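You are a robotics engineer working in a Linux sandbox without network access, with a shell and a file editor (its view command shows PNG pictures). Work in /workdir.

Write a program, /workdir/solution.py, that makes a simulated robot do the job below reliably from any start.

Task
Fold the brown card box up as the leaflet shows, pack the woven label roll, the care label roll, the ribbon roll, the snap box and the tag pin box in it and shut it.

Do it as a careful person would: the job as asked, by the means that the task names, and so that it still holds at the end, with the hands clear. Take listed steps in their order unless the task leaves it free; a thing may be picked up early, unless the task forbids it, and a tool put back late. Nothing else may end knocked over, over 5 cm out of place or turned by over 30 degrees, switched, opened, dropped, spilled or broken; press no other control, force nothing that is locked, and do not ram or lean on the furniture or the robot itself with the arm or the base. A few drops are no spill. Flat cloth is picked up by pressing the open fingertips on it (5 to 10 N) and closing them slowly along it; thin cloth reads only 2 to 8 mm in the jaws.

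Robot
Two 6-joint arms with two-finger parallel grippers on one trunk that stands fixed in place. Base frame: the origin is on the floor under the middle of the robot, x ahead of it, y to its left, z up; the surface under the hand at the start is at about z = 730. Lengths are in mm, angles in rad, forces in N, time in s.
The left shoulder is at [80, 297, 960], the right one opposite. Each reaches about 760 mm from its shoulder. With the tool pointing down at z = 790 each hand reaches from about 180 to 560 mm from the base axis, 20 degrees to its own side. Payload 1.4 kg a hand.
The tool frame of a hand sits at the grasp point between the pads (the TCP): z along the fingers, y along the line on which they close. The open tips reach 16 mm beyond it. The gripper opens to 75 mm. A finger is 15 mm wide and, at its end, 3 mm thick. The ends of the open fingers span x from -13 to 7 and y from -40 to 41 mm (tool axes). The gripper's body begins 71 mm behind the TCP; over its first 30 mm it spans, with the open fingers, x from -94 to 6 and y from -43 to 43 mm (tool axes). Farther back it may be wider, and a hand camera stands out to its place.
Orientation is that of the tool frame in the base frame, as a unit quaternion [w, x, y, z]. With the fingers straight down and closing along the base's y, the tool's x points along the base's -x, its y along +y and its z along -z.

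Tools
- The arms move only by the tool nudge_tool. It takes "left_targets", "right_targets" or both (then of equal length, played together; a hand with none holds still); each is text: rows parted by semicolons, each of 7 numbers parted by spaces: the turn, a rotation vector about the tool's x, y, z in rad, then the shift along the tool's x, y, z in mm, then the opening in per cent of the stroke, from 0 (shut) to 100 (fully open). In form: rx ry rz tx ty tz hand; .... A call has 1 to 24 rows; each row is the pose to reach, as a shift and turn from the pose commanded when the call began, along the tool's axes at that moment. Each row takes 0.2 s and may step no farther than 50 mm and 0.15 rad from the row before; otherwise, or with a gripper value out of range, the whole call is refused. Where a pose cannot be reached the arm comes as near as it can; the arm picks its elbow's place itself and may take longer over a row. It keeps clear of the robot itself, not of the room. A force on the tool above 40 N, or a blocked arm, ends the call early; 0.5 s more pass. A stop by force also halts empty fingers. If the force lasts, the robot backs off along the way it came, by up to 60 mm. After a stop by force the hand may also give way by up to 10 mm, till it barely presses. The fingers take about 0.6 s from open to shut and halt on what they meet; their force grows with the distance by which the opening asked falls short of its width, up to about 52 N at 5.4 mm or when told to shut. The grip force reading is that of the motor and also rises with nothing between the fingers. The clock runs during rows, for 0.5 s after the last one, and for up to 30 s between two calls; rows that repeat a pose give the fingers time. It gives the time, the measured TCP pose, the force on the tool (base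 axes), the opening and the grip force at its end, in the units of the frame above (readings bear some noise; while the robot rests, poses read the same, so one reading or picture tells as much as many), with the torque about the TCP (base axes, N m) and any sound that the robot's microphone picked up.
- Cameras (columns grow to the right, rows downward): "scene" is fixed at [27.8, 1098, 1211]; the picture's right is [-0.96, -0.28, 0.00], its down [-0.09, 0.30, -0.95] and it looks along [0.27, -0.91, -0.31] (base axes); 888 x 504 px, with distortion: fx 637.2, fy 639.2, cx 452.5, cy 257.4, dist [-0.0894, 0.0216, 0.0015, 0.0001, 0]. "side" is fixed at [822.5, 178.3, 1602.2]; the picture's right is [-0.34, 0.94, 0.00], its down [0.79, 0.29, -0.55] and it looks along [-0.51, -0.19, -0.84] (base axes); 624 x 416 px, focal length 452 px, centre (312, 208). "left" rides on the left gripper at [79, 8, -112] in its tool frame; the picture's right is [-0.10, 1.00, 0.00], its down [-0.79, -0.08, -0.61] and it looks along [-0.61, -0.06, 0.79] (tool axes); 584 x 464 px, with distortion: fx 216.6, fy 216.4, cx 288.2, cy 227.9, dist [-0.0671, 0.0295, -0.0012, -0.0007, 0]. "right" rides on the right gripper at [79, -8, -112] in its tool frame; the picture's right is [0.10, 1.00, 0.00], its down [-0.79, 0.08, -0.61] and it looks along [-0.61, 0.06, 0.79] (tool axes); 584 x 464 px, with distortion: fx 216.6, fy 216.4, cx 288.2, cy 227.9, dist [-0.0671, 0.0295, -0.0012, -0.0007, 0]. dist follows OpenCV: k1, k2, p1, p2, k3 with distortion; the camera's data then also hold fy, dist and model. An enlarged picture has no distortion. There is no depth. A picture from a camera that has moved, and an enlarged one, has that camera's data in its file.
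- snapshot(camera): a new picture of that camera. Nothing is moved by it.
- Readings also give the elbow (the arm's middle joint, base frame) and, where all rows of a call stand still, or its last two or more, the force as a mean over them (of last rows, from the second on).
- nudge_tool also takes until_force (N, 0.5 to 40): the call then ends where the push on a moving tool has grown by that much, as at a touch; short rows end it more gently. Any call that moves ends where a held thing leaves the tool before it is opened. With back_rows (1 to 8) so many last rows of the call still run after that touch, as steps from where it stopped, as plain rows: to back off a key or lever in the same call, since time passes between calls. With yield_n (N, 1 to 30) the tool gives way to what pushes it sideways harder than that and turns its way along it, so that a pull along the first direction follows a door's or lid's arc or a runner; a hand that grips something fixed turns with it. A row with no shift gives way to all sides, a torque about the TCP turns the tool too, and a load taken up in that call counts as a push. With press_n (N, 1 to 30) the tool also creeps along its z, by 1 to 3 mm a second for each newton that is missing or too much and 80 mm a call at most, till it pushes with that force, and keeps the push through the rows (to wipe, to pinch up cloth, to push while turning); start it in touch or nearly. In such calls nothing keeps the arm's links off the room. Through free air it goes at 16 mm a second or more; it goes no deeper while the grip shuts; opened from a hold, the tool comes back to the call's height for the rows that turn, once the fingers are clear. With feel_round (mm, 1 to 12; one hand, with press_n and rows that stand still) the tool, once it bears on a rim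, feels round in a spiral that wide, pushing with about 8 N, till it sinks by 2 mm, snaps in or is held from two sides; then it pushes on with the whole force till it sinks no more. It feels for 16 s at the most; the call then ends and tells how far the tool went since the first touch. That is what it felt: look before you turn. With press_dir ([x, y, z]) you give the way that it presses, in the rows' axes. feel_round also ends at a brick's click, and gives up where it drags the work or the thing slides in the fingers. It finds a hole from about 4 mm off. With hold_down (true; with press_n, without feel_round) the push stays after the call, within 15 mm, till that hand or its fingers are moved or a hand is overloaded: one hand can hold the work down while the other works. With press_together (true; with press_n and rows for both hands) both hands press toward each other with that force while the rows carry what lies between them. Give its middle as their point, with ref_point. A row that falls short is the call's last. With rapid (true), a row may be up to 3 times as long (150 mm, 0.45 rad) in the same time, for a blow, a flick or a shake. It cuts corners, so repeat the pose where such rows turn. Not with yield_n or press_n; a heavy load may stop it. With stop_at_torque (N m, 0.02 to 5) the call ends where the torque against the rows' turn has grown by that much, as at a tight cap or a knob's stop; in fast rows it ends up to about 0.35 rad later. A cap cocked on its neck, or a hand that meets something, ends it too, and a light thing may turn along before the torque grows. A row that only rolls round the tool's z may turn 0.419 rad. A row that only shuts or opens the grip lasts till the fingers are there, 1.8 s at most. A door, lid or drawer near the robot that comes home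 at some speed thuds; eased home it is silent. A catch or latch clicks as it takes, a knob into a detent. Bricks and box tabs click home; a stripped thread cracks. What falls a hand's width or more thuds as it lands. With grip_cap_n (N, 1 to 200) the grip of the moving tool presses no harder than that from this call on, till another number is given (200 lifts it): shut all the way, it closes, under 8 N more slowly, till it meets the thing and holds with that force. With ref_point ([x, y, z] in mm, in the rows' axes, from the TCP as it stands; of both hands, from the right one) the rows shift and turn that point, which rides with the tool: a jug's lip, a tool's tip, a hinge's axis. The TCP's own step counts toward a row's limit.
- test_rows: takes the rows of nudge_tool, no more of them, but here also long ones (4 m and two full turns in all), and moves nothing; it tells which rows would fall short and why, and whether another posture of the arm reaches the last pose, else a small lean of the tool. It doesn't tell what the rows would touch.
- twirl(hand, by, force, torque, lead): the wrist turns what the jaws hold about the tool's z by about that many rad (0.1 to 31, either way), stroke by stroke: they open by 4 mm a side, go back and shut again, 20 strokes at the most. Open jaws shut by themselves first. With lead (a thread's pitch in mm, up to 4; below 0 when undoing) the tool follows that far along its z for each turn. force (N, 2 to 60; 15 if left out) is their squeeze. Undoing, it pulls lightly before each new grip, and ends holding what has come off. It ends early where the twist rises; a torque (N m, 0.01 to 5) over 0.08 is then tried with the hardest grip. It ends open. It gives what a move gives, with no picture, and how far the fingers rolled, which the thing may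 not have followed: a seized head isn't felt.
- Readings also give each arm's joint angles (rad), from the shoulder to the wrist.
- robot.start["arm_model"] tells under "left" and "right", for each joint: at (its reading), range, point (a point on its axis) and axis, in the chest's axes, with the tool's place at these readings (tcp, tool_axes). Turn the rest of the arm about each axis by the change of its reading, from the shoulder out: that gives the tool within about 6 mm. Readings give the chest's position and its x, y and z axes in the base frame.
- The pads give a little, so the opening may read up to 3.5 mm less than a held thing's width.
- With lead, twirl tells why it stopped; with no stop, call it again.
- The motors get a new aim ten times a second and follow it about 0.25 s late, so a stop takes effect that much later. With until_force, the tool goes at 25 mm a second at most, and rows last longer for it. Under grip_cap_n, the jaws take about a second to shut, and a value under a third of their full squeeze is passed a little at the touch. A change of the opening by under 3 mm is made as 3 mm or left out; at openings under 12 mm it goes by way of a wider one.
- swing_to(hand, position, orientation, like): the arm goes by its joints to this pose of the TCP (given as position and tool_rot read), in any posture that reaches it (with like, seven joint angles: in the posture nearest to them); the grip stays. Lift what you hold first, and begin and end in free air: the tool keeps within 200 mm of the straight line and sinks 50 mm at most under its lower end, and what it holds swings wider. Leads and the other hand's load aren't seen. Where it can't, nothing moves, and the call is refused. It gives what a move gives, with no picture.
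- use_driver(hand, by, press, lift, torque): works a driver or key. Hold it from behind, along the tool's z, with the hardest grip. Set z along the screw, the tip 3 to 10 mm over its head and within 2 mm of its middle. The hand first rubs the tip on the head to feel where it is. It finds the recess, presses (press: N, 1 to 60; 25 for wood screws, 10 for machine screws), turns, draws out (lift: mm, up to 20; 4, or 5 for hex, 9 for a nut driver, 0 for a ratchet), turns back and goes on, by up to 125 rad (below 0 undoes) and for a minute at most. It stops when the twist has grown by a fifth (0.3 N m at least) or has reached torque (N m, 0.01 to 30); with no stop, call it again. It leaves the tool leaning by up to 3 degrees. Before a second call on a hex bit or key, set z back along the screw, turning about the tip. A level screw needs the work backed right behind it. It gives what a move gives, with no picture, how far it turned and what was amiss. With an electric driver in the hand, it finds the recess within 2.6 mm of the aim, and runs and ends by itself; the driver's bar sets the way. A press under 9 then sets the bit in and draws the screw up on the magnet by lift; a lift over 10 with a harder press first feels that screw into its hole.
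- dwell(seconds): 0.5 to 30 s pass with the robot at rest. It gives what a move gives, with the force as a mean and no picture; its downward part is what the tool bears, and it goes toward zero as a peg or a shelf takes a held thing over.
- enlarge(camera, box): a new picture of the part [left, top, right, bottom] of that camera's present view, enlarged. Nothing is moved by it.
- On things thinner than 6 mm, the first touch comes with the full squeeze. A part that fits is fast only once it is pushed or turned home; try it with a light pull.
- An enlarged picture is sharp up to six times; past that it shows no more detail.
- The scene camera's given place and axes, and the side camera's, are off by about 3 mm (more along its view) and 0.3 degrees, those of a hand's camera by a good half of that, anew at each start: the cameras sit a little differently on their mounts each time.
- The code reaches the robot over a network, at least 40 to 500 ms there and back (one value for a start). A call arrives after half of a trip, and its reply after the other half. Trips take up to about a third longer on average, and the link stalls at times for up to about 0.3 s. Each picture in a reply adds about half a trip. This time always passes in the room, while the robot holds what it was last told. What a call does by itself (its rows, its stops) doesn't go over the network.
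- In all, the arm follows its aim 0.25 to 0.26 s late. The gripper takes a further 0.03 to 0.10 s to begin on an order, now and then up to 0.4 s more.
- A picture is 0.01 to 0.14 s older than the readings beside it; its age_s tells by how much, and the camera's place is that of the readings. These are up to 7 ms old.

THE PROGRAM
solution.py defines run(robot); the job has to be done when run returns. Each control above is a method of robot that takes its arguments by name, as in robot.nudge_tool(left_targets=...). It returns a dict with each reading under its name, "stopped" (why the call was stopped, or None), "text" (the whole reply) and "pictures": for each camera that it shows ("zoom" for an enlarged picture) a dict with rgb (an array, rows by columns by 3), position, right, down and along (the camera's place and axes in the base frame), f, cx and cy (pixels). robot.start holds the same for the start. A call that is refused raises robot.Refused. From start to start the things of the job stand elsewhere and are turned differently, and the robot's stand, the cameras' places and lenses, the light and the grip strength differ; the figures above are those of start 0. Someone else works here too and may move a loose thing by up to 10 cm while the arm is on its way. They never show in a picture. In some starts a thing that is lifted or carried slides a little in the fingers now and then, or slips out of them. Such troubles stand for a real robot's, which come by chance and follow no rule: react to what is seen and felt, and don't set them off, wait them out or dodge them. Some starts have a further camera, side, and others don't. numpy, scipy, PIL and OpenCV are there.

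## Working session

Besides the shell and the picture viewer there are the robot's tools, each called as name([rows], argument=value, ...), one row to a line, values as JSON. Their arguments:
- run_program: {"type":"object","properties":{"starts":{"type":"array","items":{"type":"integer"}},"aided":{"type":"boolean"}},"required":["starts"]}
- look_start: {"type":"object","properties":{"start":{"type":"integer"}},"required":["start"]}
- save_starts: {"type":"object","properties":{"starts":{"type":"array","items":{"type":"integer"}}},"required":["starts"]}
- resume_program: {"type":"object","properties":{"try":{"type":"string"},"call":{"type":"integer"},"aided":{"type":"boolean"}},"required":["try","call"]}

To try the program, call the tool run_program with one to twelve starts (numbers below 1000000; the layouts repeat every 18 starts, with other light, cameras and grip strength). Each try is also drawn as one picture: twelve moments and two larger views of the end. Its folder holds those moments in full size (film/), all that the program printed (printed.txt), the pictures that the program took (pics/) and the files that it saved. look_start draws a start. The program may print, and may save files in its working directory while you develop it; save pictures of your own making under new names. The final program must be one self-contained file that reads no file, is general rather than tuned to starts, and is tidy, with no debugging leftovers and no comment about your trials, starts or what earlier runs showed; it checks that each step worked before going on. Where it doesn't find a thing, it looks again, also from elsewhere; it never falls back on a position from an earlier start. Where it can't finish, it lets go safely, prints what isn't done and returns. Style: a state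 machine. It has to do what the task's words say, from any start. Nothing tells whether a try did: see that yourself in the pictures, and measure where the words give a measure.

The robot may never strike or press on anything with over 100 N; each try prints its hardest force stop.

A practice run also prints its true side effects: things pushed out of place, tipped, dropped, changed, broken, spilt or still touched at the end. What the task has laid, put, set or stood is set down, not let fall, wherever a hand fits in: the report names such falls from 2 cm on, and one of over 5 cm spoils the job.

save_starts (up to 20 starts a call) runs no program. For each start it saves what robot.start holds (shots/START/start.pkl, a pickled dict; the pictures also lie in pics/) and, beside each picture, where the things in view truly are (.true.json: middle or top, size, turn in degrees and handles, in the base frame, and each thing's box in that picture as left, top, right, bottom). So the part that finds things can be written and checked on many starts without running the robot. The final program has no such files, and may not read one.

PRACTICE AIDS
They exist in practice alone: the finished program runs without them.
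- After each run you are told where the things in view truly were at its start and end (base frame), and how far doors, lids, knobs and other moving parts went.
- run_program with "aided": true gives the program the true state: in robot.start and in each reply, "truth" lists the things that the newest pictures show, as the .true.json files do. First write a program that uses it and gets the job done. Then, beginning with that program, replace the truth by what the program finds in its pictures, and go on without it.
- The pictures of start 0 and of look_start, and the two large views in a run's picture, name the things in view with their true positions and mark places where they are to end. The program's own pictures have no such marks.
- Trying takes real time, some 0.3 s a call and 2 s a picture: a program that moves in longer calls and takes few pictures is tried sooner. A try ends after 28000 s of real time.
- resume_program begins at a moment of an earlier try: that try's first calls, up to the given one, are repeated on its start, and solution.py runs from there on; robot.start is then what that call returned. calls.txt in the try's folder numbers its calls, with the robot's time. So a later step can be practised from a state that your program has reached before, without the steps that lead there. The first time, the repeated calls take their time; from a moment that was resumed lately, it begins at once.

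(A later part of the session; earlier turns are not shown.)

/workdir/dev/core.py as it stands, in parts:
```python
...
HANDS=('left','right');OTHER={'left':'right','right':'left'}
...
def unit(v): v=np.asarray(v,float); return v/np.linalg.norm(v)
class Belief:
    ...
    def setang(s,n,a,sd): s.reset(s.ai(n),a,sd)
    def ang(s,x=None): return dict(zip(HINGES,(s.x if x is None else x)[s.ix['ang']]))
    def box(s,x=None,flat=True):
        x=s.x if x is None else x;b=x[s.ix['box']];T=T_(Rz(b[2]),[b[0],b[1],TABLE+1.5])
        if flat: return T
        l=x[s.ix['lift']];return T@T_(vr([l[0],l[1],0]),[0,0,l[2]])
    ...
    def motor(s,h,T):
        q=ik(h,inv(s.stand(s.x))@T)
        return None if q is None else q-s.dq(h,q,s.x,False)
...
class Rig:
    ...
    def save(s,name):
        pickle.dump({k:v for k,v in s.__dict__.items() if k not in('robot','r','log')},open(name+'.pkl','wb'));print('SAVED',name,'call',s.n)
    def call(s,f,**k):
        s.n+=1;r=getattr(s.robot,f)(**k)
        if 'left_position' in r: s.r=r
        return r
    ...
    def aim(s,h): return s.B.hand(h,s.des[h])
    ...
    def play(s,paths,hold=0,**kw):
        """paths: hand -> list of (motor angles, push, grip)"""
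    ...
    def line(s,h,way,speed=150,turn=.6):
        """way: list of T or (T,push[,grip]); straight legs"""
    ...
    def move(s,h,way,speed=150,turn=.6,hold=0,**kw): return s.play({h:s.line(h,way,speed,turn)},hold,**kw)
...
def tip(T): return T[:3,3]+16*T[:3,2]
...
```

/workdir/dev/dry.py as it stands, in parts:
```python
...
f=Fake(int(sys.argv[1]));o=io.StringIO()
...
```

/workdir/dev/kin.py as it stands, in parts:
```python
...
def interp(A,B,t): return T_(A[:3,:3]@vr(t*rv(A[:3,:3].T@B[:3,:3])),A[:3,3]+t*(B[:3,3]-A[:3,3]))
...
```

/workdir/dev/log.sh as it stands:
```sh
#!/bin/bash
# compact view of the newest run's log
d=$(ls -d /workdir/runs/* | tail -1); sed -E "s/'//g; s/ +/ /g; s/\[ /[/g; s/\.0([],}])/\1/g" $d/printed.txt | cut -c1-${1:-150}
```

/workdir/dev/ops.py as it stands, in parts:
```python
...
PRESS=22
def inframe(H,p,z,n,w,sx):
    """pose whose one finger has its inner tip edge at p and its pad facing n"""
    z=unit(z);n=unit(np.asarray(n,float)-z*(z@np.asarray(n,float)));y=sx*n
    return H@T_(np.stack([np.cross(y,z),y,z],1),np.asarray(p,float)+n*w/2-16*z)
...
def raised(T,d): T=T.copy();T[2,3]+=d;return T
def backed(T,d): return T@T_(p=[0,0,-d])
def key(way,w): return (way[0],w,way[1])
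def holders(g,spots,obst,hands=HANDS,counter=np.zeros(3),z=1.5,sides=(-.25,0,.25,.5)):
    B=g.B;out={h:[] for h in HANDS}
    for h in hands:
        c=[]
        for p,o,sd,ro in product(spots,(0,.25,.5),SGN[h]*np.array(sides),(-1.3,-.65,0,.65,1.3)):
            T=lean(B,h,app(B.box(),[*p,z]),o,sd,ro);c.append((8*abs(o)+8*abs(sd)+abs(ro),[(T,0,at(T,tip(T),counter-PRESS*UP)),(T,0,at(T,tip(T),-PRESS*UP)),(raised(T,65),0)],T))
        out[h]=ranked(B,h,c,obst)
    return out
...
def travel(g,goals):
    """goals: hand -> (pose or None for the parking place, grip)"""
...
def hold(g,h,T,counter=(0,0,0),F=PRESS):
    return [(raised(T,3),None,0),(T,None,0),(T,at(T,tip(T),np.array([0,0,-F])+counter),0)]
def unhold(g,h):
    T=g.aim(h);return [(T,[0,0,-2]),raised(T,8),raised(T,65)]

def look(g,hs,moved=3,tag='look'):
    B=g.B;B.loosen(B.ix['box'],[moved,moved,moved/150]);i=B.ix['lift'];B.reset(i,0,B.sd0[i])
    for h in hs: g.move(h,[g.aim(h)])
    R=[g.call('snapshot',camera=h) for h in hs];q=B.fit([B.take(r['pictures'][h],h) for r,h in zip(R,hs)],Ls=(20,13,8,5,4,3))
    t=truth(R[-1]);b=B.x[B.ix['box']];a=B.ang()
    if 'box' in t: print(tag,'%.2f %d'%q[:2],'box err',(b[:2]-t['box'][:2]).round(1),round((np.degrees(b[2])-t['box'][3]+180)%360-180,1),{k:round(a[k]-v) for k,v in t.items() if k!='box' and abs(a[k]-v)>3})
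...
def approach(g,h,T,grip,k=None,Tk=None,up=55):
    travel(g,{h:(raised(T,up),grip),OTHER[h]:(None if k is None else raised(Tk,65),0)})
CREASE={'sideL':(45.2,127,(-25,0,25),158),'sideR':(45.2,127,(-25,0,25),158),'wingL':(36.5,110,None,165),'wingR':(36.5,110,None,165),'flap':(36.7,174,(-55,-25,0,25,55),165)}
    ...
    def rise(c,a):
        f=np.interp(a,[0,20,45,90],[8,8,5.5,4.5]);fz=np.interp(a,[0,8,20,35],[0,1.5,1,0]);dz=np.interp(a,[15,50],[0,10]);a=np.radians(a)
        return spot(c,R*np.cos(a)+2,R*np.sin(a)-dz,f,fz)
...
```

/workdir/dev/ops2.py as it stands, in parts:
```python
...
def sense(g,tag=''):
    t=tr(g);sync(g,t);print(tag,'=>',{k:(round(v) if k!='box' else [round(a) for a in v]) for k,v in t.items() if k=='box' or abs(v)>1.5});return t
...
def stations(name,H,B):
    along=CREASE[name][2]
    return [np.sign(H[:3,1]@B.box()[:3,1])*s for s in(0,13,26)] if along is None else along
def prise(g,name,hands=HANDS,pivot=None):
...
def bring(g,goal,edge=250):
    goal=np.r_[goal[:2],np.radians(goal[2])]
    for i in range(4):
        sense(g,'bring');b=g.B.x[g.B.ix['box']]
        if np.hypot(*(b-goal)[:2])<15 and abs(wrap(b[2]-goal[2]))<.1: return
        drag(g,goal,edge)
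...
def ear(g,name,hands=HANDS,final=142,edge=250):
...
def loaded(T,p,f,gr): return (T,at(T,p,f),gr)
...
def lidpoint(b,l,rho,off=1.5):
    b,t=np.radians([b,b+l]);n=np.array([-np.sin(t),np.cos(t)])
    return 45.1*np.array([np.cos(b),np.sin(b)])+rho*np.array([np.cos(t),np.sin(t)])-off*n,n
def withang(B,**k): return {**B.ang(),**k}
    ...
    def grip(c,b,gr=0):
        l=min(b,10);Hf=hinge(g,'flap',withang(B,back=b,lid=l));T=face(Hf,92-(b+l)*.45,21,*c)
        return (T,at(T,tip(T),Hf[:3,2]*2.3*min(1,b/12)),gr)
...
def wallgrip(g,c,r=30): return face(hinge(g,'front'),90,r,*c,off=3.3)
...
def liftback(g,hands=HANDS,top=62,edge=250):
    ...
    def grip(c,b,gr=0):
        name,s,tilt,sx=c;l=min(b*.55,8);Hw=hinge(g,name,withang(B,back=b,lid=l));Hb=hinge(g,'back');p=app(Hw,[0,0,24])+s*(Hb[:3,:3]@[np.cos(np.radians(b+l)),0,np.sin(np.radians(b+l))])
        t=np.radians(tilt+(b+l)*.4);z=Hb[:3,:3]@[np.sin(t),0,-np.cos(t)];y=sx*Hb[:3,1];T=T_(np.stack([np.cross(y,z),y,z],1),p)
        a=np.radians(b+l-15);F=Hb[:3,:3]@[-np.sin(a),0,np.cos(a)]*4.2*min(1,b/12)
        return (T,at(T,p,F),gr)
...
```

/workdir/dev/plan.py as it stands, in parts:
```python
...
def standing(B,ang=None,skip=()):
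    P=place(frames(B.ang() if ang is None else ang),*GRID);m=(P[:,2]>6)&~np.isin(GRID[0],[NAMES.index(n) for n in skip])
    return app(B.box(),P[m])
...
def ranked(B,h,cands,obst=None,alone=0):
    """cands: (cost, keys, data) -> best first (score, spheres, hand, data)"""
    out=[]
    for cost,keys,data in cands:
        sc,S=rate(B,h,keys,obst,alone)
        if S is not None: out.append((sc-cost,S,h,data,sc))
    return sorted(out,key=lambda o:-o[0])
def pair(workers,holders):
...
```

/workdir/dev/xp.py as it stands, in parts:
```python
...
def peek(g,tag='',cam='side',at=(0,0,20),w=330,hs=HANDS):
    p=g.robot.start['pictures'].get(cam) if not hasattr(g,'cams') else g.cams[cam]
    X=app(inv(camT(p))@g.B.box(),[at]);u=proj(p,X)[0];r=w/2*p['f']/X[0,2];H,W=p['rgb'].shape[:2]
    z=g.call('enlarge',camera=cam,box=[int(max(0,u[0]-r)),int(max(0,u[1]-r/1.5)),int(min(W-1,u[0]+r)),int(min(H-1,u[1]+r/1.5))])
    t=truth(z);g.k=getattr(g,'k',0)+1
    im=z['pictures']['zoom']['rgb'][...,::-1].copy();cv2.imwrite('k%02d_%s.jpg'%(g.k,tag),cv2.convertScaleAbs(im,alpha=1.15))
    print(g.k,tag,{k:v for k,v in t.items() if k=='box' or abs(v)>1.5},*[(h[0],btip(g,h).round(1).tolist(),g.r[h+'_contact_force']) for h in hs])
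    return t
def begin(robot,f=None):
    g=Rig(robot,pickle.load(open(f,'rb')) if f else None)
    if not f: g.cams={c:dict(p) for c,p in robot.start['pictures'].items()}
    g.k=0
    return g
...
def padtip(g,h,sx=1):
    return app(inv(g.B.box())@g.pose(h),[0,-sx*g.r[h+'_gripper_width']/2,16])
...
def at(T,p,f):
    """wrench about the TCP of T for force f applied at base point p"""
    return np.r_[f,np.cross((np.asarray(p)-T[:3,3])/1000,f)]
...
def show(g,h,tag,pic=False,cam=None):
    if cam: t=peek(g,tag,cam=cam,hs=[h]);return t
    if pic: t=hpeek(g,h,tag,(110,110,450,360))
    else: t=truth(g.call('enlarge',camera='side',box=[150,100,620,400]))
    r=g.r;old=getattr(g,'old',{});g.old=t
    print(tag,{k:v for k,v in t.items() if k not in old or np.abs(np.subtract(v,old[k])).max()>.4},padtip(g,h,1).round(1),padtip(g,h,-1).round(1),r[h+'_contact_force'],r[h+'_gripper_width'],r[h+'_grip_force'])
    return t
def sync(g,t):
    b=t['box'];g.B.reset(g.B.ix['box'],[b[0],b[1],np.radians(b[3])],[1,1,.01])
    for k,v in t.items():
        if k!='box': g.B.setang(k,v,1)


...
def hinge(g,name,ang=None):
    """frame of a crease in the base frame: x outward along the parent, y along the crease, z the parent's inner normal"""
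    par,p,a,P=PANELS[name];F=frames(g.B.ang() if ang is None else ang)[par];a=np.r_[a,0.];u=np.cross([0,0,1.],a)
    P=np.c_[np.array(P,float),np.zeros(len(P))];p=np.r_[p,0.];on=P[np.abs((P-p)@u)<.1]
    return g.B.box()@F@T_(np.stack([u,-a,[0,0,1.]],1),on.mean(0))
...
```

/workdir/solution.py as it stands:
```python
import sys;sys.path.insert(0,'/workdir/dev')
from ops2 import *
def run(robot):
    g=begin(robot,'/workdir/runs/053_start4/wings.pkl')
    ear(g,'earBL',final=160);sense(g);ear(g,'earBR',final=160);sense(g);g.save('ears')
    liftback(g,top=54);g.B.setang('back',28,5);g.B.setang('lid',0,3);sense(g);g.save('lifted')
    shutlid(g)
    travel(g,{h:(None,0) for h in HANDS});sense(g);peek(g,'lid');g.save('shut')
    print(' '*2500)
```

```bash
cd /workdir
cat runs/051_start4/solution.py runs/052_start4/solution.py; sed -E "s/'//g; s/ +/ /g; s/\[ /[/g; s/\.0([],}])/\1/g" runs/052_start4/printed.txt | cut -c1-170 | head -70;  sed -E "s/'//g; s/ +/ /g; s/\[ /[/g; s/\.0([],}])/\1/g" runs/053_start4/printed.txt | cut -c1-170 | head -14
```

```text
import sys;sys.path.insert(0,'/workdir/dev')
from ops2 import *
def run(robot):
    g=begin(robot,'/workdir/runs/050_start4/rolled.pkl')
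    fold(g,'wingR',55);g.save('wingR');bring(g,(355,15,182));fold(g,'wingL',55);g.save('wings');fold(g,'flap',55)
    travel(g,{h:(None,0) for h in HANDS});sense(g);peek(g,'lid',at=(0,90,20),w=450);g.save('lid')
    print(' '*2500)
import sys;sys.path.insert(0,'/workdir/dev')
from ops2 import *
def run(robot):
    g=begin(robot,'/workdir/runs/050_start4/rolled.pkl')
    g.doubt=set(HANDS);fold(g,'wingR',55);g.save('wingR');bring(g,(355,15,182));fold(g,'wingL',55);g.save('wings');fold(g,'flap',55)
    travel(g,{h:(None,0) for h in HANDS});sense(g);peek(g,'lid',at=(0,90,20),w=450);g.save('lid')
    print(' '*2500)
wingR => {box: [407, 8, 732, -179, 0], top: 86, earBR: 80}
prise wingR right (np.float64(0.0), 0, 1) score 25
resync left [-0, -0.01, 0.015, -0.005, 0.006, -0.004]
resync right [-0.004, -0.012, 0.015, -0.028, -0.049, -0.03]
look 0.99 167 box err [-2.2 1.5] -0.3 {}
pivot w62.1 {box: [405, 8, 732, -179, 0], wingR: 24.3, lid: 0.1, flap: 0.1, wingL: 0.3} [68.1 174.4 -0.6] [127.2 174.3 11.4] [-5.8, -1.3, 20] 60.3 13.2
prised => {box: [405, 8, 732, -179, 0], wingR: 7, earBR: 80, sideR: 90, earBL: 76}
bend wingR right (np.float64(26.0), -0.15, -1) score 25 19 gap 37 [-42. 125. 2.] [0.1 -0.5 -0.9]
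look 1.02 119 box err [-0.9 -2.1] -0.7 {}
pushed {box: [406, 6, 732, -179, 0], wingR: 65.7, sideL: 89.9} [106.5 199.1 30.1] [31.9 200.3 38. ] [-9, -0.3, 4.3] 75.0 0.4
0.0 e[-10. -0. -3.] F[5. 0.5 -2.4] {wingR: 110.4} [79.4 198.6 30.8] [5.2 200.2 41.3] [-5.7, 0.9, 0.5] 75.0 0.2
135 {wingR: 147.8} [63.5 199. 19. ] [-10.6 200.5 30.5] [-5.4, -0.3, 2.7] 75.0 0.1
held {wingR: 76.2} [47.9 206.8 1.3] [-25.8 208.3 15.2] [0.4, -0.1, 3.8] 75.0 0.0
wingR => {box: [406, 6, 732, -179, 0], earBL: 76, wingR: 76, earBR: 80, sideL: 90, top: 86}
SAVED wingR call 308
bring => {box: [406, 6, 732, -179, 0], earBL: 76, wingR: 76, earBR: 80, sideL: 90, top: 86}
drag left ((0, 30), np.float64(0.5235987755982988), 0) 1 score 25
look 1.01 117 box err [1.1 2.3] 0.0 {}
e[-0. -4. -0.] f[-4. 0.5 0. ] {box: [368, 12, 731, -178, 0], inner: 92.8, front: 89.4, top: 86.3, earFR: 89.6} [35.8 43.9 2.3] [66.1 -7.1 2.8] [6.2, -2.6, 9.1] 59.4 0.1
bring => {box: [367, 12, 731, -178, 0], earBR: 80, top: 86, inner: 93, sideR: 90, front: 89, earBL: 76, earFR: 90, sideL: 90}
wingL => {box: [367, 12, 731, -178, 0], earBR: 80, top: 86, inner: 93, sideR: 90, front: 89, earBL: 76, earFR: 90, sideL: 90}
prise wingL right (np.float64(-0.0), 0, -1) score 25
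look 0.96 198 box err [-0.7 1.2] -0.1 {}
pivot w62.1 {box: [369, 13, 732, -178, 0], wingL: 23.9, lid: 0.1, flap: 0.2, wingR: 76} [-119.1 168.2 6.6] [-59.4 168.6 -3.6] [5.8, 0.5, 19.7] 60.6 9.7
prised => {box: [369, 13, 732, -178, 0], wingL: 6, earBL: 76, sideL: 90, wingR: 76, earBR: 80}
bend wingL right (np.float64(-26.0), 0, 1) score 25 25 gap 35 [42. 125. 2.] [0.2 -0.4 -0.9]
look 1.00 109 box err [-0.7 -2.1] -0.4 {}
pushed {box: [370, 11, 732, -178, 0], wingL: 74.6, sideR: 89.7, earFR: 89.6} [-24.8 196.5 41.2] [-99.1 196.6 31.2] [7.3, -1.1, 0.7] 75.0 2.3
0.0 e[14. -2. -1.] F[-4. -0.2 -2.8] {box: [371, 11, 732, -178, 0], wingL: 118.5} [-1.2 196.7 41.1] [-74.9 196.5 28.7] [5.1, -0.6, 1.3] 74.7 0.9
135 {wingL: 80.9} [41.6 200.7 28.2] [-30.3 200. 8. ] [0.7, -0.5, -0.4] 74.7 0.1
held {wingL: 79.5} [49.7 204.1 20.1] [-21.4 203.8 -0.5] [1.2, -0.6, 14.9] 74.1 0.1
wingL => {box: [371, 11, 732, -178, 0], earBR: 80, wingL: 80, wingR: 76, sideR: 90, earBL: 76, top: 86}
SAVED wings call 345
flap => {box: [371, 11, 732, -178, 0], earBR: 80, wingL: 80, wingR: 76, sideR: 90, earBL: 76, top: 86}
prise flap right (0, 0, -1) score 25
look 0.97 165 box err [-0.1 -2.5] -0.4 {}
pivot w60.6 {box: [371, 8, 732, -178, 0], flap: 18, sideL: 89.8} [0.9 266.8 6.8] [0.9 212.8 -1.2] [0.4, -4.8, 17.5] 54.6 12.3
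prised => {box: [371, 8, 732, -178, 0], flap: 4, wingL: 80, wingR: 76, earBL: 76, earBR: 80, sideL: 90}
bend flap right (55, 0, -1) score 25 9 gap 33 [55. 130. 2.] [0. -0.5 -0.9]
look 1.00 123 box err [-1.4 -1.8] -0.7 {}
pushed {box: [350, 20, 732, -168, 0], flap: 67.2, sideR: 89.7, earFR: 89.6} [-73.7 221.6 32.2] [-71.8 147.9 45.9] [2.5, -3.8, -2] 75.0 0.8
0.0 e[-14. -30. -6.] F[-1. 6.5 -3.9] {flap: 98.6} [-69.8 201.7 34. ] [-68.2 128.4 49.4] [-0.9, -4.7, 2.8] 75.0 0.1
135 {flap: 160.3, sideL: 89.8} [-64.4 174.5 11.4] [-63.3 101.9 29.9] [0.2, -2.2, 3.8] 75.0 0.0
held {flap: 172} [-64.8 174.9 2.7] [-63.8 102.3 20.3] [2.3, 1.3, 16.7] 74.7 0.1
flap => {box: [350, 19, 732, -168, 0], wingR: 76, earBR: 80, flap: 98, wingL: 79, sideR: 90, earBL: 76, earFR: 90}
 => {box: [350, 19, 732, -168, 0], wingR: 76, flap: 98, top: 86, front: 89, inner: 93}
1 lid {box: [350, 19, 732, -168, 0], wingR: 75.9, flap: 97.6, top: 86.3, front: 89.4, inner: 92.8} (l, [-9.7, -326.2, 220.8], [2.3, -0.7, 1.7]) (r, [138.1, 336.6, 222.3],
SAVED lid call 375
 
overfold wingL right (np.float64(-13.0), 0, 1) score 25 25 gap 35
look 1.00 108 box err [-1.5 0.4] -0.6 {}
a100 {box: [351, 19, 732, -168, 0], wingL: 107.8, flap: 97.6, inner: 92.8} [-36.2 183.9 29.2] [-85.9 183.8 22.6] [5.6, 0.8, -0.8] 50.1 0.8
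a135 {wingL: 160.4, sideL: 89.8} [-20. 183.3 16.1] [-69.5 183.4 8.7] [6.5, 1.3, 0.2] 50.1 1.9
a168 {wingL: 172, inner: 92.8} [-18.8 183.9 7.8] [-68.2 184.2 1.5] [2.8, 0.4, 13.3] 49.8 0.1
 => {box: [351, 19, 732, -168, 0], wingL: 98, earBR: 80, wingR: 76, flap: 98, earBL: 76, sideR: 90, sideL: 90}
overfold wingR right (np.float64(26.0), 0, -1) score 24 25 gap 35
look 0.99 93 box err [-0.2 -1.8] -0.2 {}
a100 {box: [351, 18, 731, -168, 0], wingR: 107.1, wingL: 97.8, sideL: 89.8} [86.4 200.5 24.7] [36.7 200.3 31. ] [-4.7, -1.2, -0.1] 50.1 1.2
a135 {box: [351, 18, 732, -168, 0], wingR: 144.9} [71.9 201.4 15.5] [22.3 201.2 22.1] [-5.3, 0.1, 3.2] 50.1 1.5
a168 {wingR: 153.8} [71.6 200.6 10.1] [21.8 200.5 15.3] [-4.8, 0.3, 17.4] 50.1 0.1
 => {box: [351, 18, 732, -168, 0], wingR: 88, earBL: 76, earBR: 80, flap: 97, wingL: 98, sideL: 90, sideR: 90}
SAVED wings call 402
liftlid right (0, 0, 1) score 23 22 gap 39 [35. -0. 2.] [0.3 -0.3 -0.9]
```

```bash
cd /workdir && cat >> dev/ops2.py <<'E'
def braced(g,h,way,k,Th,share=.7,F=PRESS,**kw):
    hold_=kw.pop('hold',0);p=g.line(h,way,**kw);q=g.B.motor(k,Th)
    return g.play({h:p,k:[(q,at(Th,tip(Th),-share*f[:3]*[1,1,0]-F*UP),g.grip[k]) for _,f,_ in p]},hold_)
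def bend2(g,name,final,hands=HANDS,edge=250):
    B=g.B;H=hinge(g,name);L,length=CREASE[name][:2];M=1.9*length;r=L-12;a0=max(10,B.ang()[name]);w=75 if a0<40 else 50
    def spot(c,x,z,f=0,fz=0):
        s,lat,sx=c;return inframe(H,[x,s,z+6*abs(lat)],[-.12,lat,-1],[-1,0,0],w,-sx),app(H,[x,s,z]),H[:3,:3]@[-f,0,fz],w/.75
    push=lambda *a:loaded(*spot(*a))
    def arc(c,a):
        m=M*(1 if a0<25 else np.clip((a-a0+15)/(a0*.67+25),.1,1));co,si=np.cos(np.radians(a)),np.sin(np.radians(a))
        if a<90: return spot(c,L*co+1.5*si,min(L*si-8,r),m/L*np.interp(a,[10,50,90],[1.2,.95,.8]),.38*m/L*co)
        return spot(c,r*co+1.5*si,r*si-1.5*co,max(0,m/r*np.sin(np.radians(a+8))-2.2),m/r*np.cos(np.radians(a+8))-np.interp(a,[140,165],[0,11]))
    x0=max(0,L*np.cos(np.radians(a0)))+9;z0=max(0,min(r,L*np.sin(np.radians(a0))-12))
    obst=standing(B,skip=[name]);work=[]
    for h in hands:
        work+=ranked(B,h,[(80*c[1]**2+abs(c[0])/8,[key(push(c,x0,z0,M/L),w),key(loaded(*arc(c,100)),w),key(loaded(*arc(c,final)),w),(push(c,10,85)[0],w)],c) for c in product(stations(name,H,B),(-.3,-.15,0,.15,.3),(1,-1))],obst)
    work.sort(key=lambda o:-o[0])
    spots=[app(inv(B.box())@H,[-x,y,0])[:2] for x in(95,135) for y in(-48,48)] if name!='flap' else [(x,y) for x in(-30,0,30) for y in (125,140)]
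    sc,wk,o,gap=pair(work,holders(g,[p for p in spots if app(B.box(),[*p,0])[0]>edge+15],obst,[OTHER[h] for h in hands],H[:3,0]*M/L*.7));h,c,k,Th=wk[2],wk[3],o[2],o[3]
    print('bend',name,h,c,'score %.0f %.0f gap %.0f'%(wk[4],o[4],gap),app(inv(B.box()),tip(Th)).round(),Th[:3,2].round(2))
    approach(g,h,push(c,x0,z0)[0],w/.75,k,Th,up=60);look(g,[h]);H=hinge(g,name)
    g.play({h:g.line(h,[push(c,x0,z0+8),push(c,x0,z0,0,-float(z0==0))],speed=70),k:g.line(k,hold(g,k,Th),speed=80)},hold=1)
    braced(g,h,[push(c,x0-9,z0,M/L*1.15)]*int(a0<40)+[loaded(*arc(c,a)) for a in np.arange(min(80,a0+5),86,5)],k,Th,speed=30);show(g,h,'85')
    for part in np.array_split(np.arange(92,final+1,6),2 if final<140 else 4):
        braced(g,h,[loaded(*arc(c,a)) for a in part],k,Th,speed=30,hold=4*(part[-1]>final-6));show(g,h,'a%d'%part[-1])
    T,p=spot(c,*(app(inv(H),arc(c,final)[1])[::2]))[:2]
    braced(g,h,[T,push(c,-r*.6,r),push(c,0,L+8),push(c,10,L+14),push(c,10,85)][2*(final<140):],k,Th,speed=80);g.move(k,unhold(g,k))
def shut2(g,hands=HANDS):
    B=g.B;H=hinge(g,'back');A=B.ang();b0,l0,a0=A['back'],A['lid'],A['flap'];l1=l0+.7*(15+l0*.67)
    def spot(c,x,z,fx=0,fz=0,w=0,t=.35):
        s,lat,sx=c;z3=unit([-t,lat,-1]);T=inframe(H,[x+3,s,z+6*abs(lat)],z3,[1,0,0],w,sx);return (T,at(T,app(H,[x,s,z]),H[:3,:3]@[fx,0,fz]),w/.75)
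    def on(c,b,l,M,gap=0,more=(0,0)):
        p,n=lidpoint(b,l,123)
        if b+l<75: return spot(c,p[0]+gap-4,p[1]-27,*(M/123*unit(n*[1,.5]))*(1+.8*n[1]))
        u=np.clip((b+l-100)/27,0,1);rho=100-30*u;p,n=lidpoint(b,l,rho);F=M/rho*(n+[0,-.45*abs(n[0])*u])
        return spot(c,p[0]+gap,p[1],F[0]*(1-.4*u)+more[0],F[1]+more[1],75*u,.35+.23*u)
    def flap(c,l,a,gap=0,load=1):
        s,lat,sx=c;t=np.radians(90+l+a);d=np.array([np.cos(t),np.sin(t)]);n=np.array([-d[1],d[0]]);p=lidpoint(90,l,123,0)[0]+27*d-(1.5+gap)*n
        F=n*max(0,330*(a-a0+15)/(a0*.67+25)/27-2)*load*(gap==0);p[1]=max(p[1],49)
        T=inframe(H,[p[0]-3,s,p[1]+6*abs(lat)],[.45,lat,-1],[1,0,0],0,sx);return (T,at(T,app(H,[p[0],s,p[1]]),H[:3,:3]@[F[0],0,F[1]]),0)
    bs=np.linspace(b0,90,int((90-b0)/4)+2);rise=lambda c:[on(c,b,l0+(l1-l0)*u,300*u) for b in bs for u in[min(1,(b-b0+6)/(b0*.67+15))]]
    obst=standing(B,skip=['back','lid','flap','wingL','wingR']);work=[]
    for h in hands: work+=ranked(B,h,[(80*c[1]**2+abs(c[0])/20,[key(on(c,90,88,370,0,(0,-12)),75),key(on(c,b0,l0,0,12),0),key(on(c,90,l1,300),0),key(on(c,90,37,370),75)],c) for c in product((-60,-30,0,30,60),(-.3,0,.3),(1,-1))],obst,1)
    work.sort(key=lambda o:-o[0]);late=np.concatenate([standing(B,withang(B,back=91,lid=l),skip=['front','top','inner']) for l in (l0,20)])
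    hs={k:ranked(B,k,[(10*abs(c[1]),[(wallgrip(g,c),7),(wallgrip(g,c),30),(backed(wallgrip(g,c),50),30)],c) for c in product((-70,-55,-40,40,55,70),(-1.2,-.9,-.6,-.3,0,.3,.6,.9,1.2),(1,-1))],late) for k in HANDS}
    sc,w,o,gap=pair(work,hs);h,c,k,ck=w[2],w[3],o[2],o[3]
    print('shutlid',h,c,ck,'score %.0f %.0f gap %.0f'%(w[4],o[4],gap))
    W=ranked(B,h,[(0,[key(on(c,90,l,370,0,(-8,-5)),75) for l in(66,80)],c)])
    sc,w,o,gap=pair(W,{k:ranked(B,k,[(80*f[1]**2+abs(f[0]+c[0])/10,[key(flap(f,66,a0,14),0),key(flap(f,66,106),0),key(flap(f,75,104),0)],f) for f in product((-60,-30,0,30,60),(-.3,0,.3),(1,-1))])});cf=o[3]
    print('flap',cf,'score %.0f gap %.0f'%(o[4],gap))
    travel(g,{h:(raised(on(c,b0,l0,0,25)[0],70),0),k:(backed(wallgrip(g,ck),55),40)});look(g,[k,h]);H=hinge(g,'back');Tk=wallgrip(g,ck)
    g.play({h:g.line(h,[on(c,b0,l0,0,20),on(c,b0,l0,0,4)],speed=70),k:g.line(k,[Tk],speed=80)},hold=1)
    g.move(k,[(Tk,None,0)]*4+[(Tk,[0,0,-5],0)]*2,grip_cap_n=40)
    g.move(h,rise(c),speed=80);show(g,h,'up')
    g.move(h,[on(c,90,l,340) for l in np.linspace(l1,30,6)],speed=60);show(g,h,'lid30')
    T=backed(Tk,40);T[:3,3]-=80*H[:3,0];g.move(k,[(Tk,None,0)]+[(Tk,None,35)]*2+[backed(Tk,40),T,(raised(flap(cf,66,a0,50)[0],15),None,0)])
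    g.move(h,[on(c,90,l,350) for l in range(34,55,4)],speed=60);show(g,h,'lid54')
    g.move(h,[on(c,90,l,350) for l in range(58,67,4)],speed=60);t=show(g,h,'lid66');sync(g,t);look(g,[k]);H=hinge(g,'back');g.save('lid66')
    g.move(k,[flap(cf,66,a0,14),flap(cf,66,a0,3)],speed=60);show(g,k,'near')
    def both(ls,As,down=0,load=1):
        F=[flap(cf,l,a,0,load) for l,a in zip(ls,As)]
        g.play({k:g.line(k,F,speed=60),h:g.line(h,[on(c,90,l,300,0,(-.8*(H[:3,0]@f[1][:3]),-down)) for l,f in zip(ls,F)],speed=60)},hold=1);show(g,k,'l%d a%d'%(ls[-1],As[-1]));print('      h',padtip(g,h,1).round(),padtip(g,h,-1).round(),g.r[h+'_contact_force'])
    both([66]*4,np.linspace(a0,88,4));both([66]*3,[94,100,106]);both([69,72,75],[105,104,104],3);both([78,81,84],[102,100,100],7);both([86,88],[95,92],10,.3)
    g.play({k:g.line(k,[flap(cf,75,90,15),raised(flap(cf,75,90,40)[0],40)],speed=80),h:g.line(h,[on(c,90,91,370,0,(0,-13))],speed=60)},hold=4);show(g,h,'pressed')
    T=g.aim(h);T[:3,3]+=4*H[:3,0];g.move(h,[T,backed(T,20),backed(T,90)],speed=50);show(g,h,'free')
E
cat > solution.py <<'E'
import sys;sys.path.insert(0,'/workdir/dev')
from ops2 import *
def run(robot):
    g=begin(robot,'/workdir/runs/050_start4/rolled.pkl');g.doubt=set(HANDS)
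    def do(n,final):
        prise(g,n);sense(g);bend2(g,n,final);g.B.setang(n,.6*(final-10),5);sense(g)
    sense(g);do('wingR',170);bring(g,(355,15,182));do('wingL',170);g.save('wings');do('flap',116);g.save('flap')
    ear(g,'earBL',final=160);g.B.setang('earBL',93,3);sense(g);ear(g,'earBR',final=160);g.B.setang('earBR',93,3);sense(g);g.save('ears')
    liftback(g,top=54);g.B.setang('back',28,5);g.B.setang('lid',0,3);sense(g);g.save('lifted')
    shut2(g)
    travel(g,{h:(None,0) for h in HANDS});g.call('dwell',seconds=10);sense(g);peek(g,'lid');g.save('shut')
    print(' '*2500)
E
python3 dev/dry.py 4
```

```text
prise wingR right (np.float64(0.0), 0, 1) score 25
bend wingR right (np.float64(26.0), -0.15, -1) score 25 15 gap 38 [-42. 125.   2.] [ 0.1 -0.5 -0.9]
drag left ((0, 30), np.float64(0.5235987755982988), 0) 1 score 25
prise wingL right (np.float64(-0.0), 0, -1) score 25
bend wingL right (np.float64(-0.0), 0.15, 1) score 25 25 gap 33 [ 42. 125.   2.] [ 0.2 -0.4 -0.9]
prise flap right (0, 0, -1) score 25
bend flap right (25, 0, -1) score 24 16 gap 25 [ 30. 125.   2.] [-0.1 -0.6 -0.8]
earBL right [-0.8 -0.2 -0.6] [ 0.3  0.6 -0.8] 0 0.41 score 4 25 25 gap 34 [40.  0.  2.] [-0.  -0.3 -0.9]
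earBR right [-0.8  0.4  0.3] [-0.1  0.4 -0.9] 0 0.42 score 10 25 24 gap 26 [-40.   0.   2.] [ 0.2 -0.2 -1. ]
liftback right ('wingL', 0, -15, -1) score 25 25 gap 38 [ 45. -20.   2.] [ 0.2 -0.2 -1. ]
shutlid right (30, 0.3, -1) (-70, 0, -1) score 25 13 gap 42
flap (-30, 0, -1) score 25 gap 38
dry ok
```

resume_program(try="050_start4", call=278, aided=true)

```text
start 4: the program ran to its end; ended at 722 s after 177 calls; force stops 0; side effects: none; picture: runs/058_start4/film.png
truly, at the start (base frame, mm): brown card box middle [379.0, 28.0, 731.0], turned 177.0 degrees; woven label roll middle [491.0, -284.0, 739.0], turned 12.0 degrees; brown card box inside top [379.0, 26.0, 733.0], turned 177.0 degrees; care label roll middle [602.0, -163.0, 740.0], turned -83.0 degrees; ribbon roll middle [576.0, 24.0, 738.0], turned -171.0 degrees; snap box middle [693.0, 242.0, 740.0], turned 122.0 degrees; tag pin box middle [600.0, 123.0, 740.0], turned -125.0 degrees; brown card box wall top middle [384.0, 143.0, 731.0], turned to -0.0 degrees (shut 90.0, open 0.0); brown card box inner wall middle [386.0, 168.0, 731.0], turned to 0.0 degrees (shut 90.0, open 0.0); brown card box front wall middle [383.0, 117.0, 731.0], turned to -0.0 degrees (shut 90.0, open 0.0); brown card box right front ear middle [264.0, 125.0, 731.0], turned to -0.0 degrees (shut 90.0, open 0.0); brown card box left front ear middle [502.0, 114.0, 731.0], turned to -0.0 degrees (shut 90.0, open 0.0); brown card box right side middle [260.0, 33.0, 731.0], turned to 0.0 degrees (shut 90.0, open 0.0); brown card box left side middle [498.0, 22.0, 731.0], turned to 0.0 degrees (shut 90.0, open 0.0); brown card box back wall middle [375.0, -62.0, 731.0], turned to -0.0 degrees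 (shut 90.0, open 0.0); brown card box right back ear middle [256.0, -56.0, 731.0], turned to 0.0 degrees (shut 90.0, open 0.0)
truly, at the end (base frame, mm): brown card box middle [344.0, 279.0, 731.0], turned -170.0 degrees; woven label roll middle [491.0, -286.0, 739.0], turned 12.0 degrees; brown card box inside top [344.0, 277.0, 733.0], turned -170.0 degrees; care label roll middle [602.0, -163.0, 740.0], turned -83.0 degrees; ribbon roll middle [582.0, 23.0, 738.0], turned -172.0 degrees; snap box middle [693.0, 242.0, 740.0], turned 122.0 degrees; tag pin box middle [600.0, 123.0, 740.0], turned -125.0 degrees; brown card box wall top middle [333.0, 341.0, 777.0], turned to 86.5 degrees (shut 90.0, open 0.0); brown card box right front ear middle [266.0, 329.0, 754.0], turned to 89.6 degrees (shut 90.0, open 0.0); brown card box inner wall middle [334.0, 337.0, 755.0], turned to 92.6 degrees (shut 90.0, open 0.0); brown card box front wall middle [333.0, 344.0, 754.0], turned to 89.3 degrees (shut 90.0, open 0.0); brown card box right side middle [249.0, 262.0, 754.0], turned to 89.6 degrees (shut 90.0, open 0.0); brown card box left front ear middle [401.0, 353.0, 755.0], turned to 89.6 degrees (shut 90.0, open 0.0); brown card box lid flap middle [371.0, 126.0, 881.0], turned to 69.7 degrees (shut 90.0, open 0.0); brown card box right back ear middle [285.0, 205.0, 754.0], turned to 92.5 degrees (shut 90.0, open 0.0); small square tray middle [370.0, 414.0, 741.0], turned -87.0 degrees
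truly, parts that move: brown card box wall top turns from 90 (shut) to 0 (open) degrees: -0 at the start, -0 to 87.6 on the way, 86.5 at the end; brown card box inner wall turns from 90 (shut) to 0 (open) degrees: 0 at the start, 0 to 93 on the way, 92.6 at the end; brown card box front wall turns from 90 (shut) to 0 (open) degrees: -0 at the start, -0 to 90.1 on the way, 89.3 at the end; brown card box right front ear turns from 90 (shut) to 0 (open) degrees: -0 at the start, -0 to 89.6 on the way, 89.6 at the end; brown card box left front ear turns from 90 (shut) to 0 (open) degrees: -0 at the start, -0 to 89.6 on the way, 89.6 at the end; brown card box right side turns from 90 (shut) to 0 (open) degrees: 0 at the start, 0 to 89.8 on the way, 89.6 at the end; brown card box left side turns from 90 (shut) to 0 (open) degrees: 0 at the start, 0 to 89.9 on the way, 89 at the end; brown card box back wall turns from 90 (shut) to 0 (open) degrees: -0 at the start, -0.2 to 90.7 on the way, 45.7 at the end
```

```bash
cd /workdir && dev/log.sh 170 | grep -v -E "^(resync|bring|[01]\.[01] )"
```

```text
 => {box: [407, 8, 732, -179, 0], top: 86, earBR: 80}
prise wingR right (np.float64(0.0), 0, 1) score 25
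look 1.02 168 box err [-2.2 1.4] -0.3 {}
pivot w62.1 {box: [405, 8, 732, -179, 0], wingR: 24.6, lid: 0.1, flap: 0.1, wingL: 0.3} [68.5 174.3 -0.6] [127.8 174.2 11.7] [-5.8, -1.3, 20.1] 60.6 12.4
 => {box: [405, 8, 732, -179, 0], wingR: 7, earBR: 80, sideR: 90, earBL: 76}
bend wingR right (np.float64(26.0), -0.15, -1) score 25 15 gap 38 [-42. 125. 2.] [0.1 -0.5 -0.9]
look 0.99 117 box err [-1.3 -2.3] -0.8 {}
85 {box: [405, 7, 732, -179, 0], wingR: 49.1, sideL: 89.9} [113.5 199.1 25.2] [38.7 199.6 29.9] [-9.1, 0.8, 3.3] 75.0 0.0
a110 {wingR: 44.1} [115.5 200.3 22.3] [40.5 200.3 23.5] [-10.4, 0.9, 4] 75.0 0.2
a134 {wingR: 24.5} [122. 200.5 10.9] [47. 200. 8.4] [-9.4, 0.9, 4] 75.0 0.1
a152 {wingR: 19.2} [124. 202.2 5.2] [49.1 201.1 1.5] [-7.9, 1.7, 7.3] 75.0 1.1
a170 {} [124.6 202.4 3.8] [49.7 201. -0.5] [-8.9, -0.4, 22.2] 75.0 0.1
 => {box: [405, 7, 732, -179, 0], earBL: 76, wingR: 24, earBR: 80, sideL: 90, top: 86}
drag left ((0, 30), np.float64(0.5235987755982988), 0) 1 score 25
look 0.99 117 box err [1.1 1.9] 0.1 {}
e[2. -3. -0.] f[-4. 0.5 0. ] {box: [363, 12, 731, -177, 0], inner: 92.8, front: 89.4, top: 86.3, earFR: 89.6} [37. 45.1 2.4] [67.4 -5.9 2.9] [6.5, -1.2, 10.1] 59.4 0.6
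prise wingL right (np.float64(-0.0), 0, -1) score 25
look 0.94 196 box err [-0.7 1.1] -0.5 {}
pivot w60.6 {box: [364, 12, 732, -177, 0], wingL: 22.3, lid: 0.1, flap: 0.3, wingR: 23.7} [-118.9 169.8 6. ] [-60.6 169.6 -3.6] [5.6, 1.1, 19.2] 59.1 13.4
 => {box: [364, 12, 732, -177, 0], wingL: 6, earBL: 76, sideL: 90, earBR: 80, wingR: 24}
bend wingL right (np.float64(-13.0), 0, 1) score 25 25 gap 33 [42. 125. 2.] [0.2 -0.4 -0.9]
look 0.99 113 box err [-1.1 -1.1] -0.7 {}
85 {box: [365, 11, 732, -177, 0], wingL: 65.5, sideR: 89.7, earFR: 89.6} [-31. 183.4 36.6] [-105.7 184. 29.5] [8.3, 0.3, 0.3] 75.0 0.3
a110 {wingL: 122.6} [-5.3 183.1 32.4] [-79.5 183.1 21.6] [5.8, -0.6, 2.7] 75.0 0.2
a134 {box: [366, 11, 732, -177, 0], wingL: 161} [6.4 183.8 20.3] [-67.7 184.1 8.8] [6, 0.5, 1.8] 75.0 0.2
a152 {wingL: 172} [8.1 184.5 13.4] [-66.2 185. 3.1] [3.6, 0.2, 8.2] 75.0 0.1
a170 {} [10.5 184.9 9.8] [-63.5 185.4 -0.3] [2.2, -1, 19.3] 74.7 0.1
 => {box: [366, 11, 732, -177, 0], earBR: 80, wingL: 100, wingR: 24, earBL: 76, sideR: 90, top: 86}
SAVED wings call 348
prise flap right (0, 0, -1) score 25
look 0.98 147 box err [-0.5 -2.5] -0.6 {}
pivot w59.7 {box: [366, 7, 732, -177, 0], flap: 18.1, wingL: 99.8, sideL: 89.8} [0.9 267.4 6.5] [0.7 215.1 -1.1] [1.2, -3.8, 18.2] 52.8 13.0
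 => {box: [366, 8, 732, -177, 0], flap: 3, wingL: 100, wingR: 24, earBL: 76, earBR: 80, sideL: 90}
bend flap right (25, 0, -1) score 23 16 gap 25 [30. 125. 2.] [-0.1 -0.6 -0.8]
look 0.99 143 box err [-1.4 -2.2] -0.6 {}
85 {box: [366, 6, 732, -177, 0], flap: 114.5, sideR: 89.7} [-23.7 217.9 30.1] [-23.7 144.4 45.2] [-3.1, -4.4, 1.2] 75.0 0.0
a104 {flap: 70.2} [-22.2 175.2 21.4] [-21.4 103.9 44.8] [-1.6, -0.9, 2] 75.0 0.1
a116 {} [-25.5 171.6 13.5] [-24.4 100.5 37.1] [-2.9, -1.6, 1.8] 75.0 0.1
 => {box: [366, 6, 732, -177, 0], earBR: 80, flap: 70, wingL: 100, wingR: 24, earBL: 76, sideR: 90, sideL: 90}
SAVED flap call 372
earBL right [-0.7 -0.3 -0.6] [0.5 0.4 -0.8] 0 0.51 score 4 25 25 gap 23 [40. 0. 2.] [0.1 -0.5 -0.9]
look 1.01 137 box err [-1.5 0.7] 0.1 {}
 => {box: [367, 6, 731, -177, 0], earBL: 92, top: 86, sideR: 90, earFR: 90, inner: 93, front: 89, earBR: 80, wingL: 100}
earBR right [-0.8 0.5 0.3] [-0.1 0.4 -0.9] 0 0.41 score 10 25 25 gap 34 [-40. -0. 2.] [0.2 -0.2 -1. ]
look 0.94 237 box err [0.4 -0.3] -0.4 {}
 => {box: [367, 6, 731, -177, 0], earBR: 93, sideL: 90, top: 86, earBL: 92, inner: 93, front: 89, sideR: 90, wingR: 24}
SAVED ears call 402
liftback right (wingL, 0, -15, -1) score 23 25 gap 34 [45. -20. 2.] [0.2 -0.2 -1. ]
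look 1.01 181 box err [-0.2 -0.2] -0.6 {}
gripped {wingL: 89.6, earBR: 93.1, lid: -0, flap: 70.1} [-92.7 170.9 5.2] [-90.3 170.9 5.2] [-1.3, 1, 3.9] 2.4 18.2
b18 {box: [367, 6, 732, -177, 0], lid: -3.2, earBL: 92.3} [-93.4 155.8 43.3] [-90.7 155.8 43.4] [-5.5, -3.8, -3.7] 2.7 18.6
b36 {box: [368, 8, 732, -175, 0]} [-96.2 133.8 67.2] [-93.5 133.8 67.2] [-3.3, -3.6, -4.2] 2.7 18.0
b54 {box: [369, 10, 731, -174, 0], wingL: 88.9} [-98.6 107.4 83.6] [-95.9 107.5 83.6] [-3.6, -7.7, -3.2] 2.7 18.3
 => {box: [369, 9, 731, -175, 0], wingL: 90, top: 86, earFR: 90, sideR: 90, inner: 93, front: 89, earBR: 93, flap: 70}
SAVED lifted call 417
shutlid right (0, 0.3, -1) (-70, 0, -1) score 25 10 gap 56
flap (0, 0, -1) score 25 gap 39
look 0.95 325 box err [0.2 0.9] -0.0 {}
up {box: [371, 12, 732, -174, 0], flap: 69.9, lid: 10.7, top: 87.6, front: 90.1, sideL: 89.1, wingL: 90.1, wingR: 23.6} [-1. 44. 147.5] [-1. 44. 147.5] [-2.8, -4.4, -0.4]
lid30 {box: [371, 12, 731, -174, 0], lid: 28.5, front: 89.6, back: 90.7} [-5.4 79.9 89.2] [1.7 30.1 113.3] [0.9, -0.8, 3.3] 55.8 0.0
lid54 {box: [370, 147, 731, -179, 0], lid: 11.1, top: 86.5, back: 46, earBR: 92.5, inner: 92.6, sideR: 89.6} [4.9 91.1 37.7] [13.6 23.6 69.1] [-1.7, -1.6, 1.1] 75.0 0.1
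lid66 {box: [370, 151, 731, -178, 0], back: 46.7} [2.4 85.8 25.9] [11.1 18. 56.7] [-0.9, -2, 0.7] 75.0 0.1
look 0.97 175 box err [0.2 -0.4] -0.2 {}
SAVED lid66 call 435
near {front: 89.3, earFR: 89.6} [1.1 -71.3 79.1] [1.1 -71.3 79.1] [-0.2, 0.7, 1] 0.0 12.9
l66 a88 {box: [344, 271, 732, -168, 0], lid: 11.8, back: 51.8, earBL: 91.7, earBR: 92.5, sideL: 89} [2.1 -49.6 72.3] [2.1 -49.6 72.3] [-0.8, 0.1, 1.9] 0.0 12.7
 h [5. 82. 24.] [15. 15. 55.] [-2.7, -3.1, -0.2]
l66 a106 {box: [345, 276, 732, -170, 1], back: 53.3, sideR: 89.6} [3. -27. 75.2] [3. -27. 75.2] [-0.4, 0.4, 1.1] 0.0 12.8
 h [5. 68. 29.] [15. 1. 62.] [-2.4, -3.2, 1.2]
l75 a104 {box: [345, 278, 731, -170, 0], back: 51.8} [1.8 -32.5 59.5] [1.8 -32.5 59.5] [0.3, -0.9, 1] 0.0 12.9
 h [7. 69. 13.] [17. 2. 45.] [-0.8, -1.9, 1.3]
l84 a100 {back: 48.9} [2.9 -35.5 55.6] [2.9 -35.5 55.6] [-1.9, 0.6, 1.1] 0.0 12.6
 h [10. 77. -0.] [20. 9. 29.] [-0.9, -3.4, 9.7]
l88 a92 {} [0.7 -51.8 50.1] [0.7 -51.8 50.1] [-0.7, -1, 0.1] 0.0 12.7
 h [9. 80. -2.] [18. 12. 27.] [-0.7, 1.1, 12.4]
pressed {box: [345, 278, 732, -170, 0], top: 86.5, inner: 92.6} [8.6 80. -2. ] [17.6 12.4 27. ] [-3.4, 1.2, 16.4] 74.1 0.2
free {box: [344, 279, 731, -170, 0], flap: 69.7, lid: 11.1, back: 45.7} [12.3 111.6 89. ] [22.8 46. 123.9] [1.6, 2.6, -1] 75.0 0.0
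 => {box: [344, 279, 731, -170, 0], top: 86, earFR: 90, inner: 93, front: 89, sideR: 90, flap: 70, earBR: 92, wingR: 24}
1 lid {box: [344, 279, 731, -170, 0], top: 86.5, earFR: 89.6, inner: 92.6, front: 89.3, sideR: 89.6, earFL: 89.6, flap: 69.7, earBR: 92.5} (l, [42.4, -72.5, 223.2], [0, -
SAVED shut call 455
 
```

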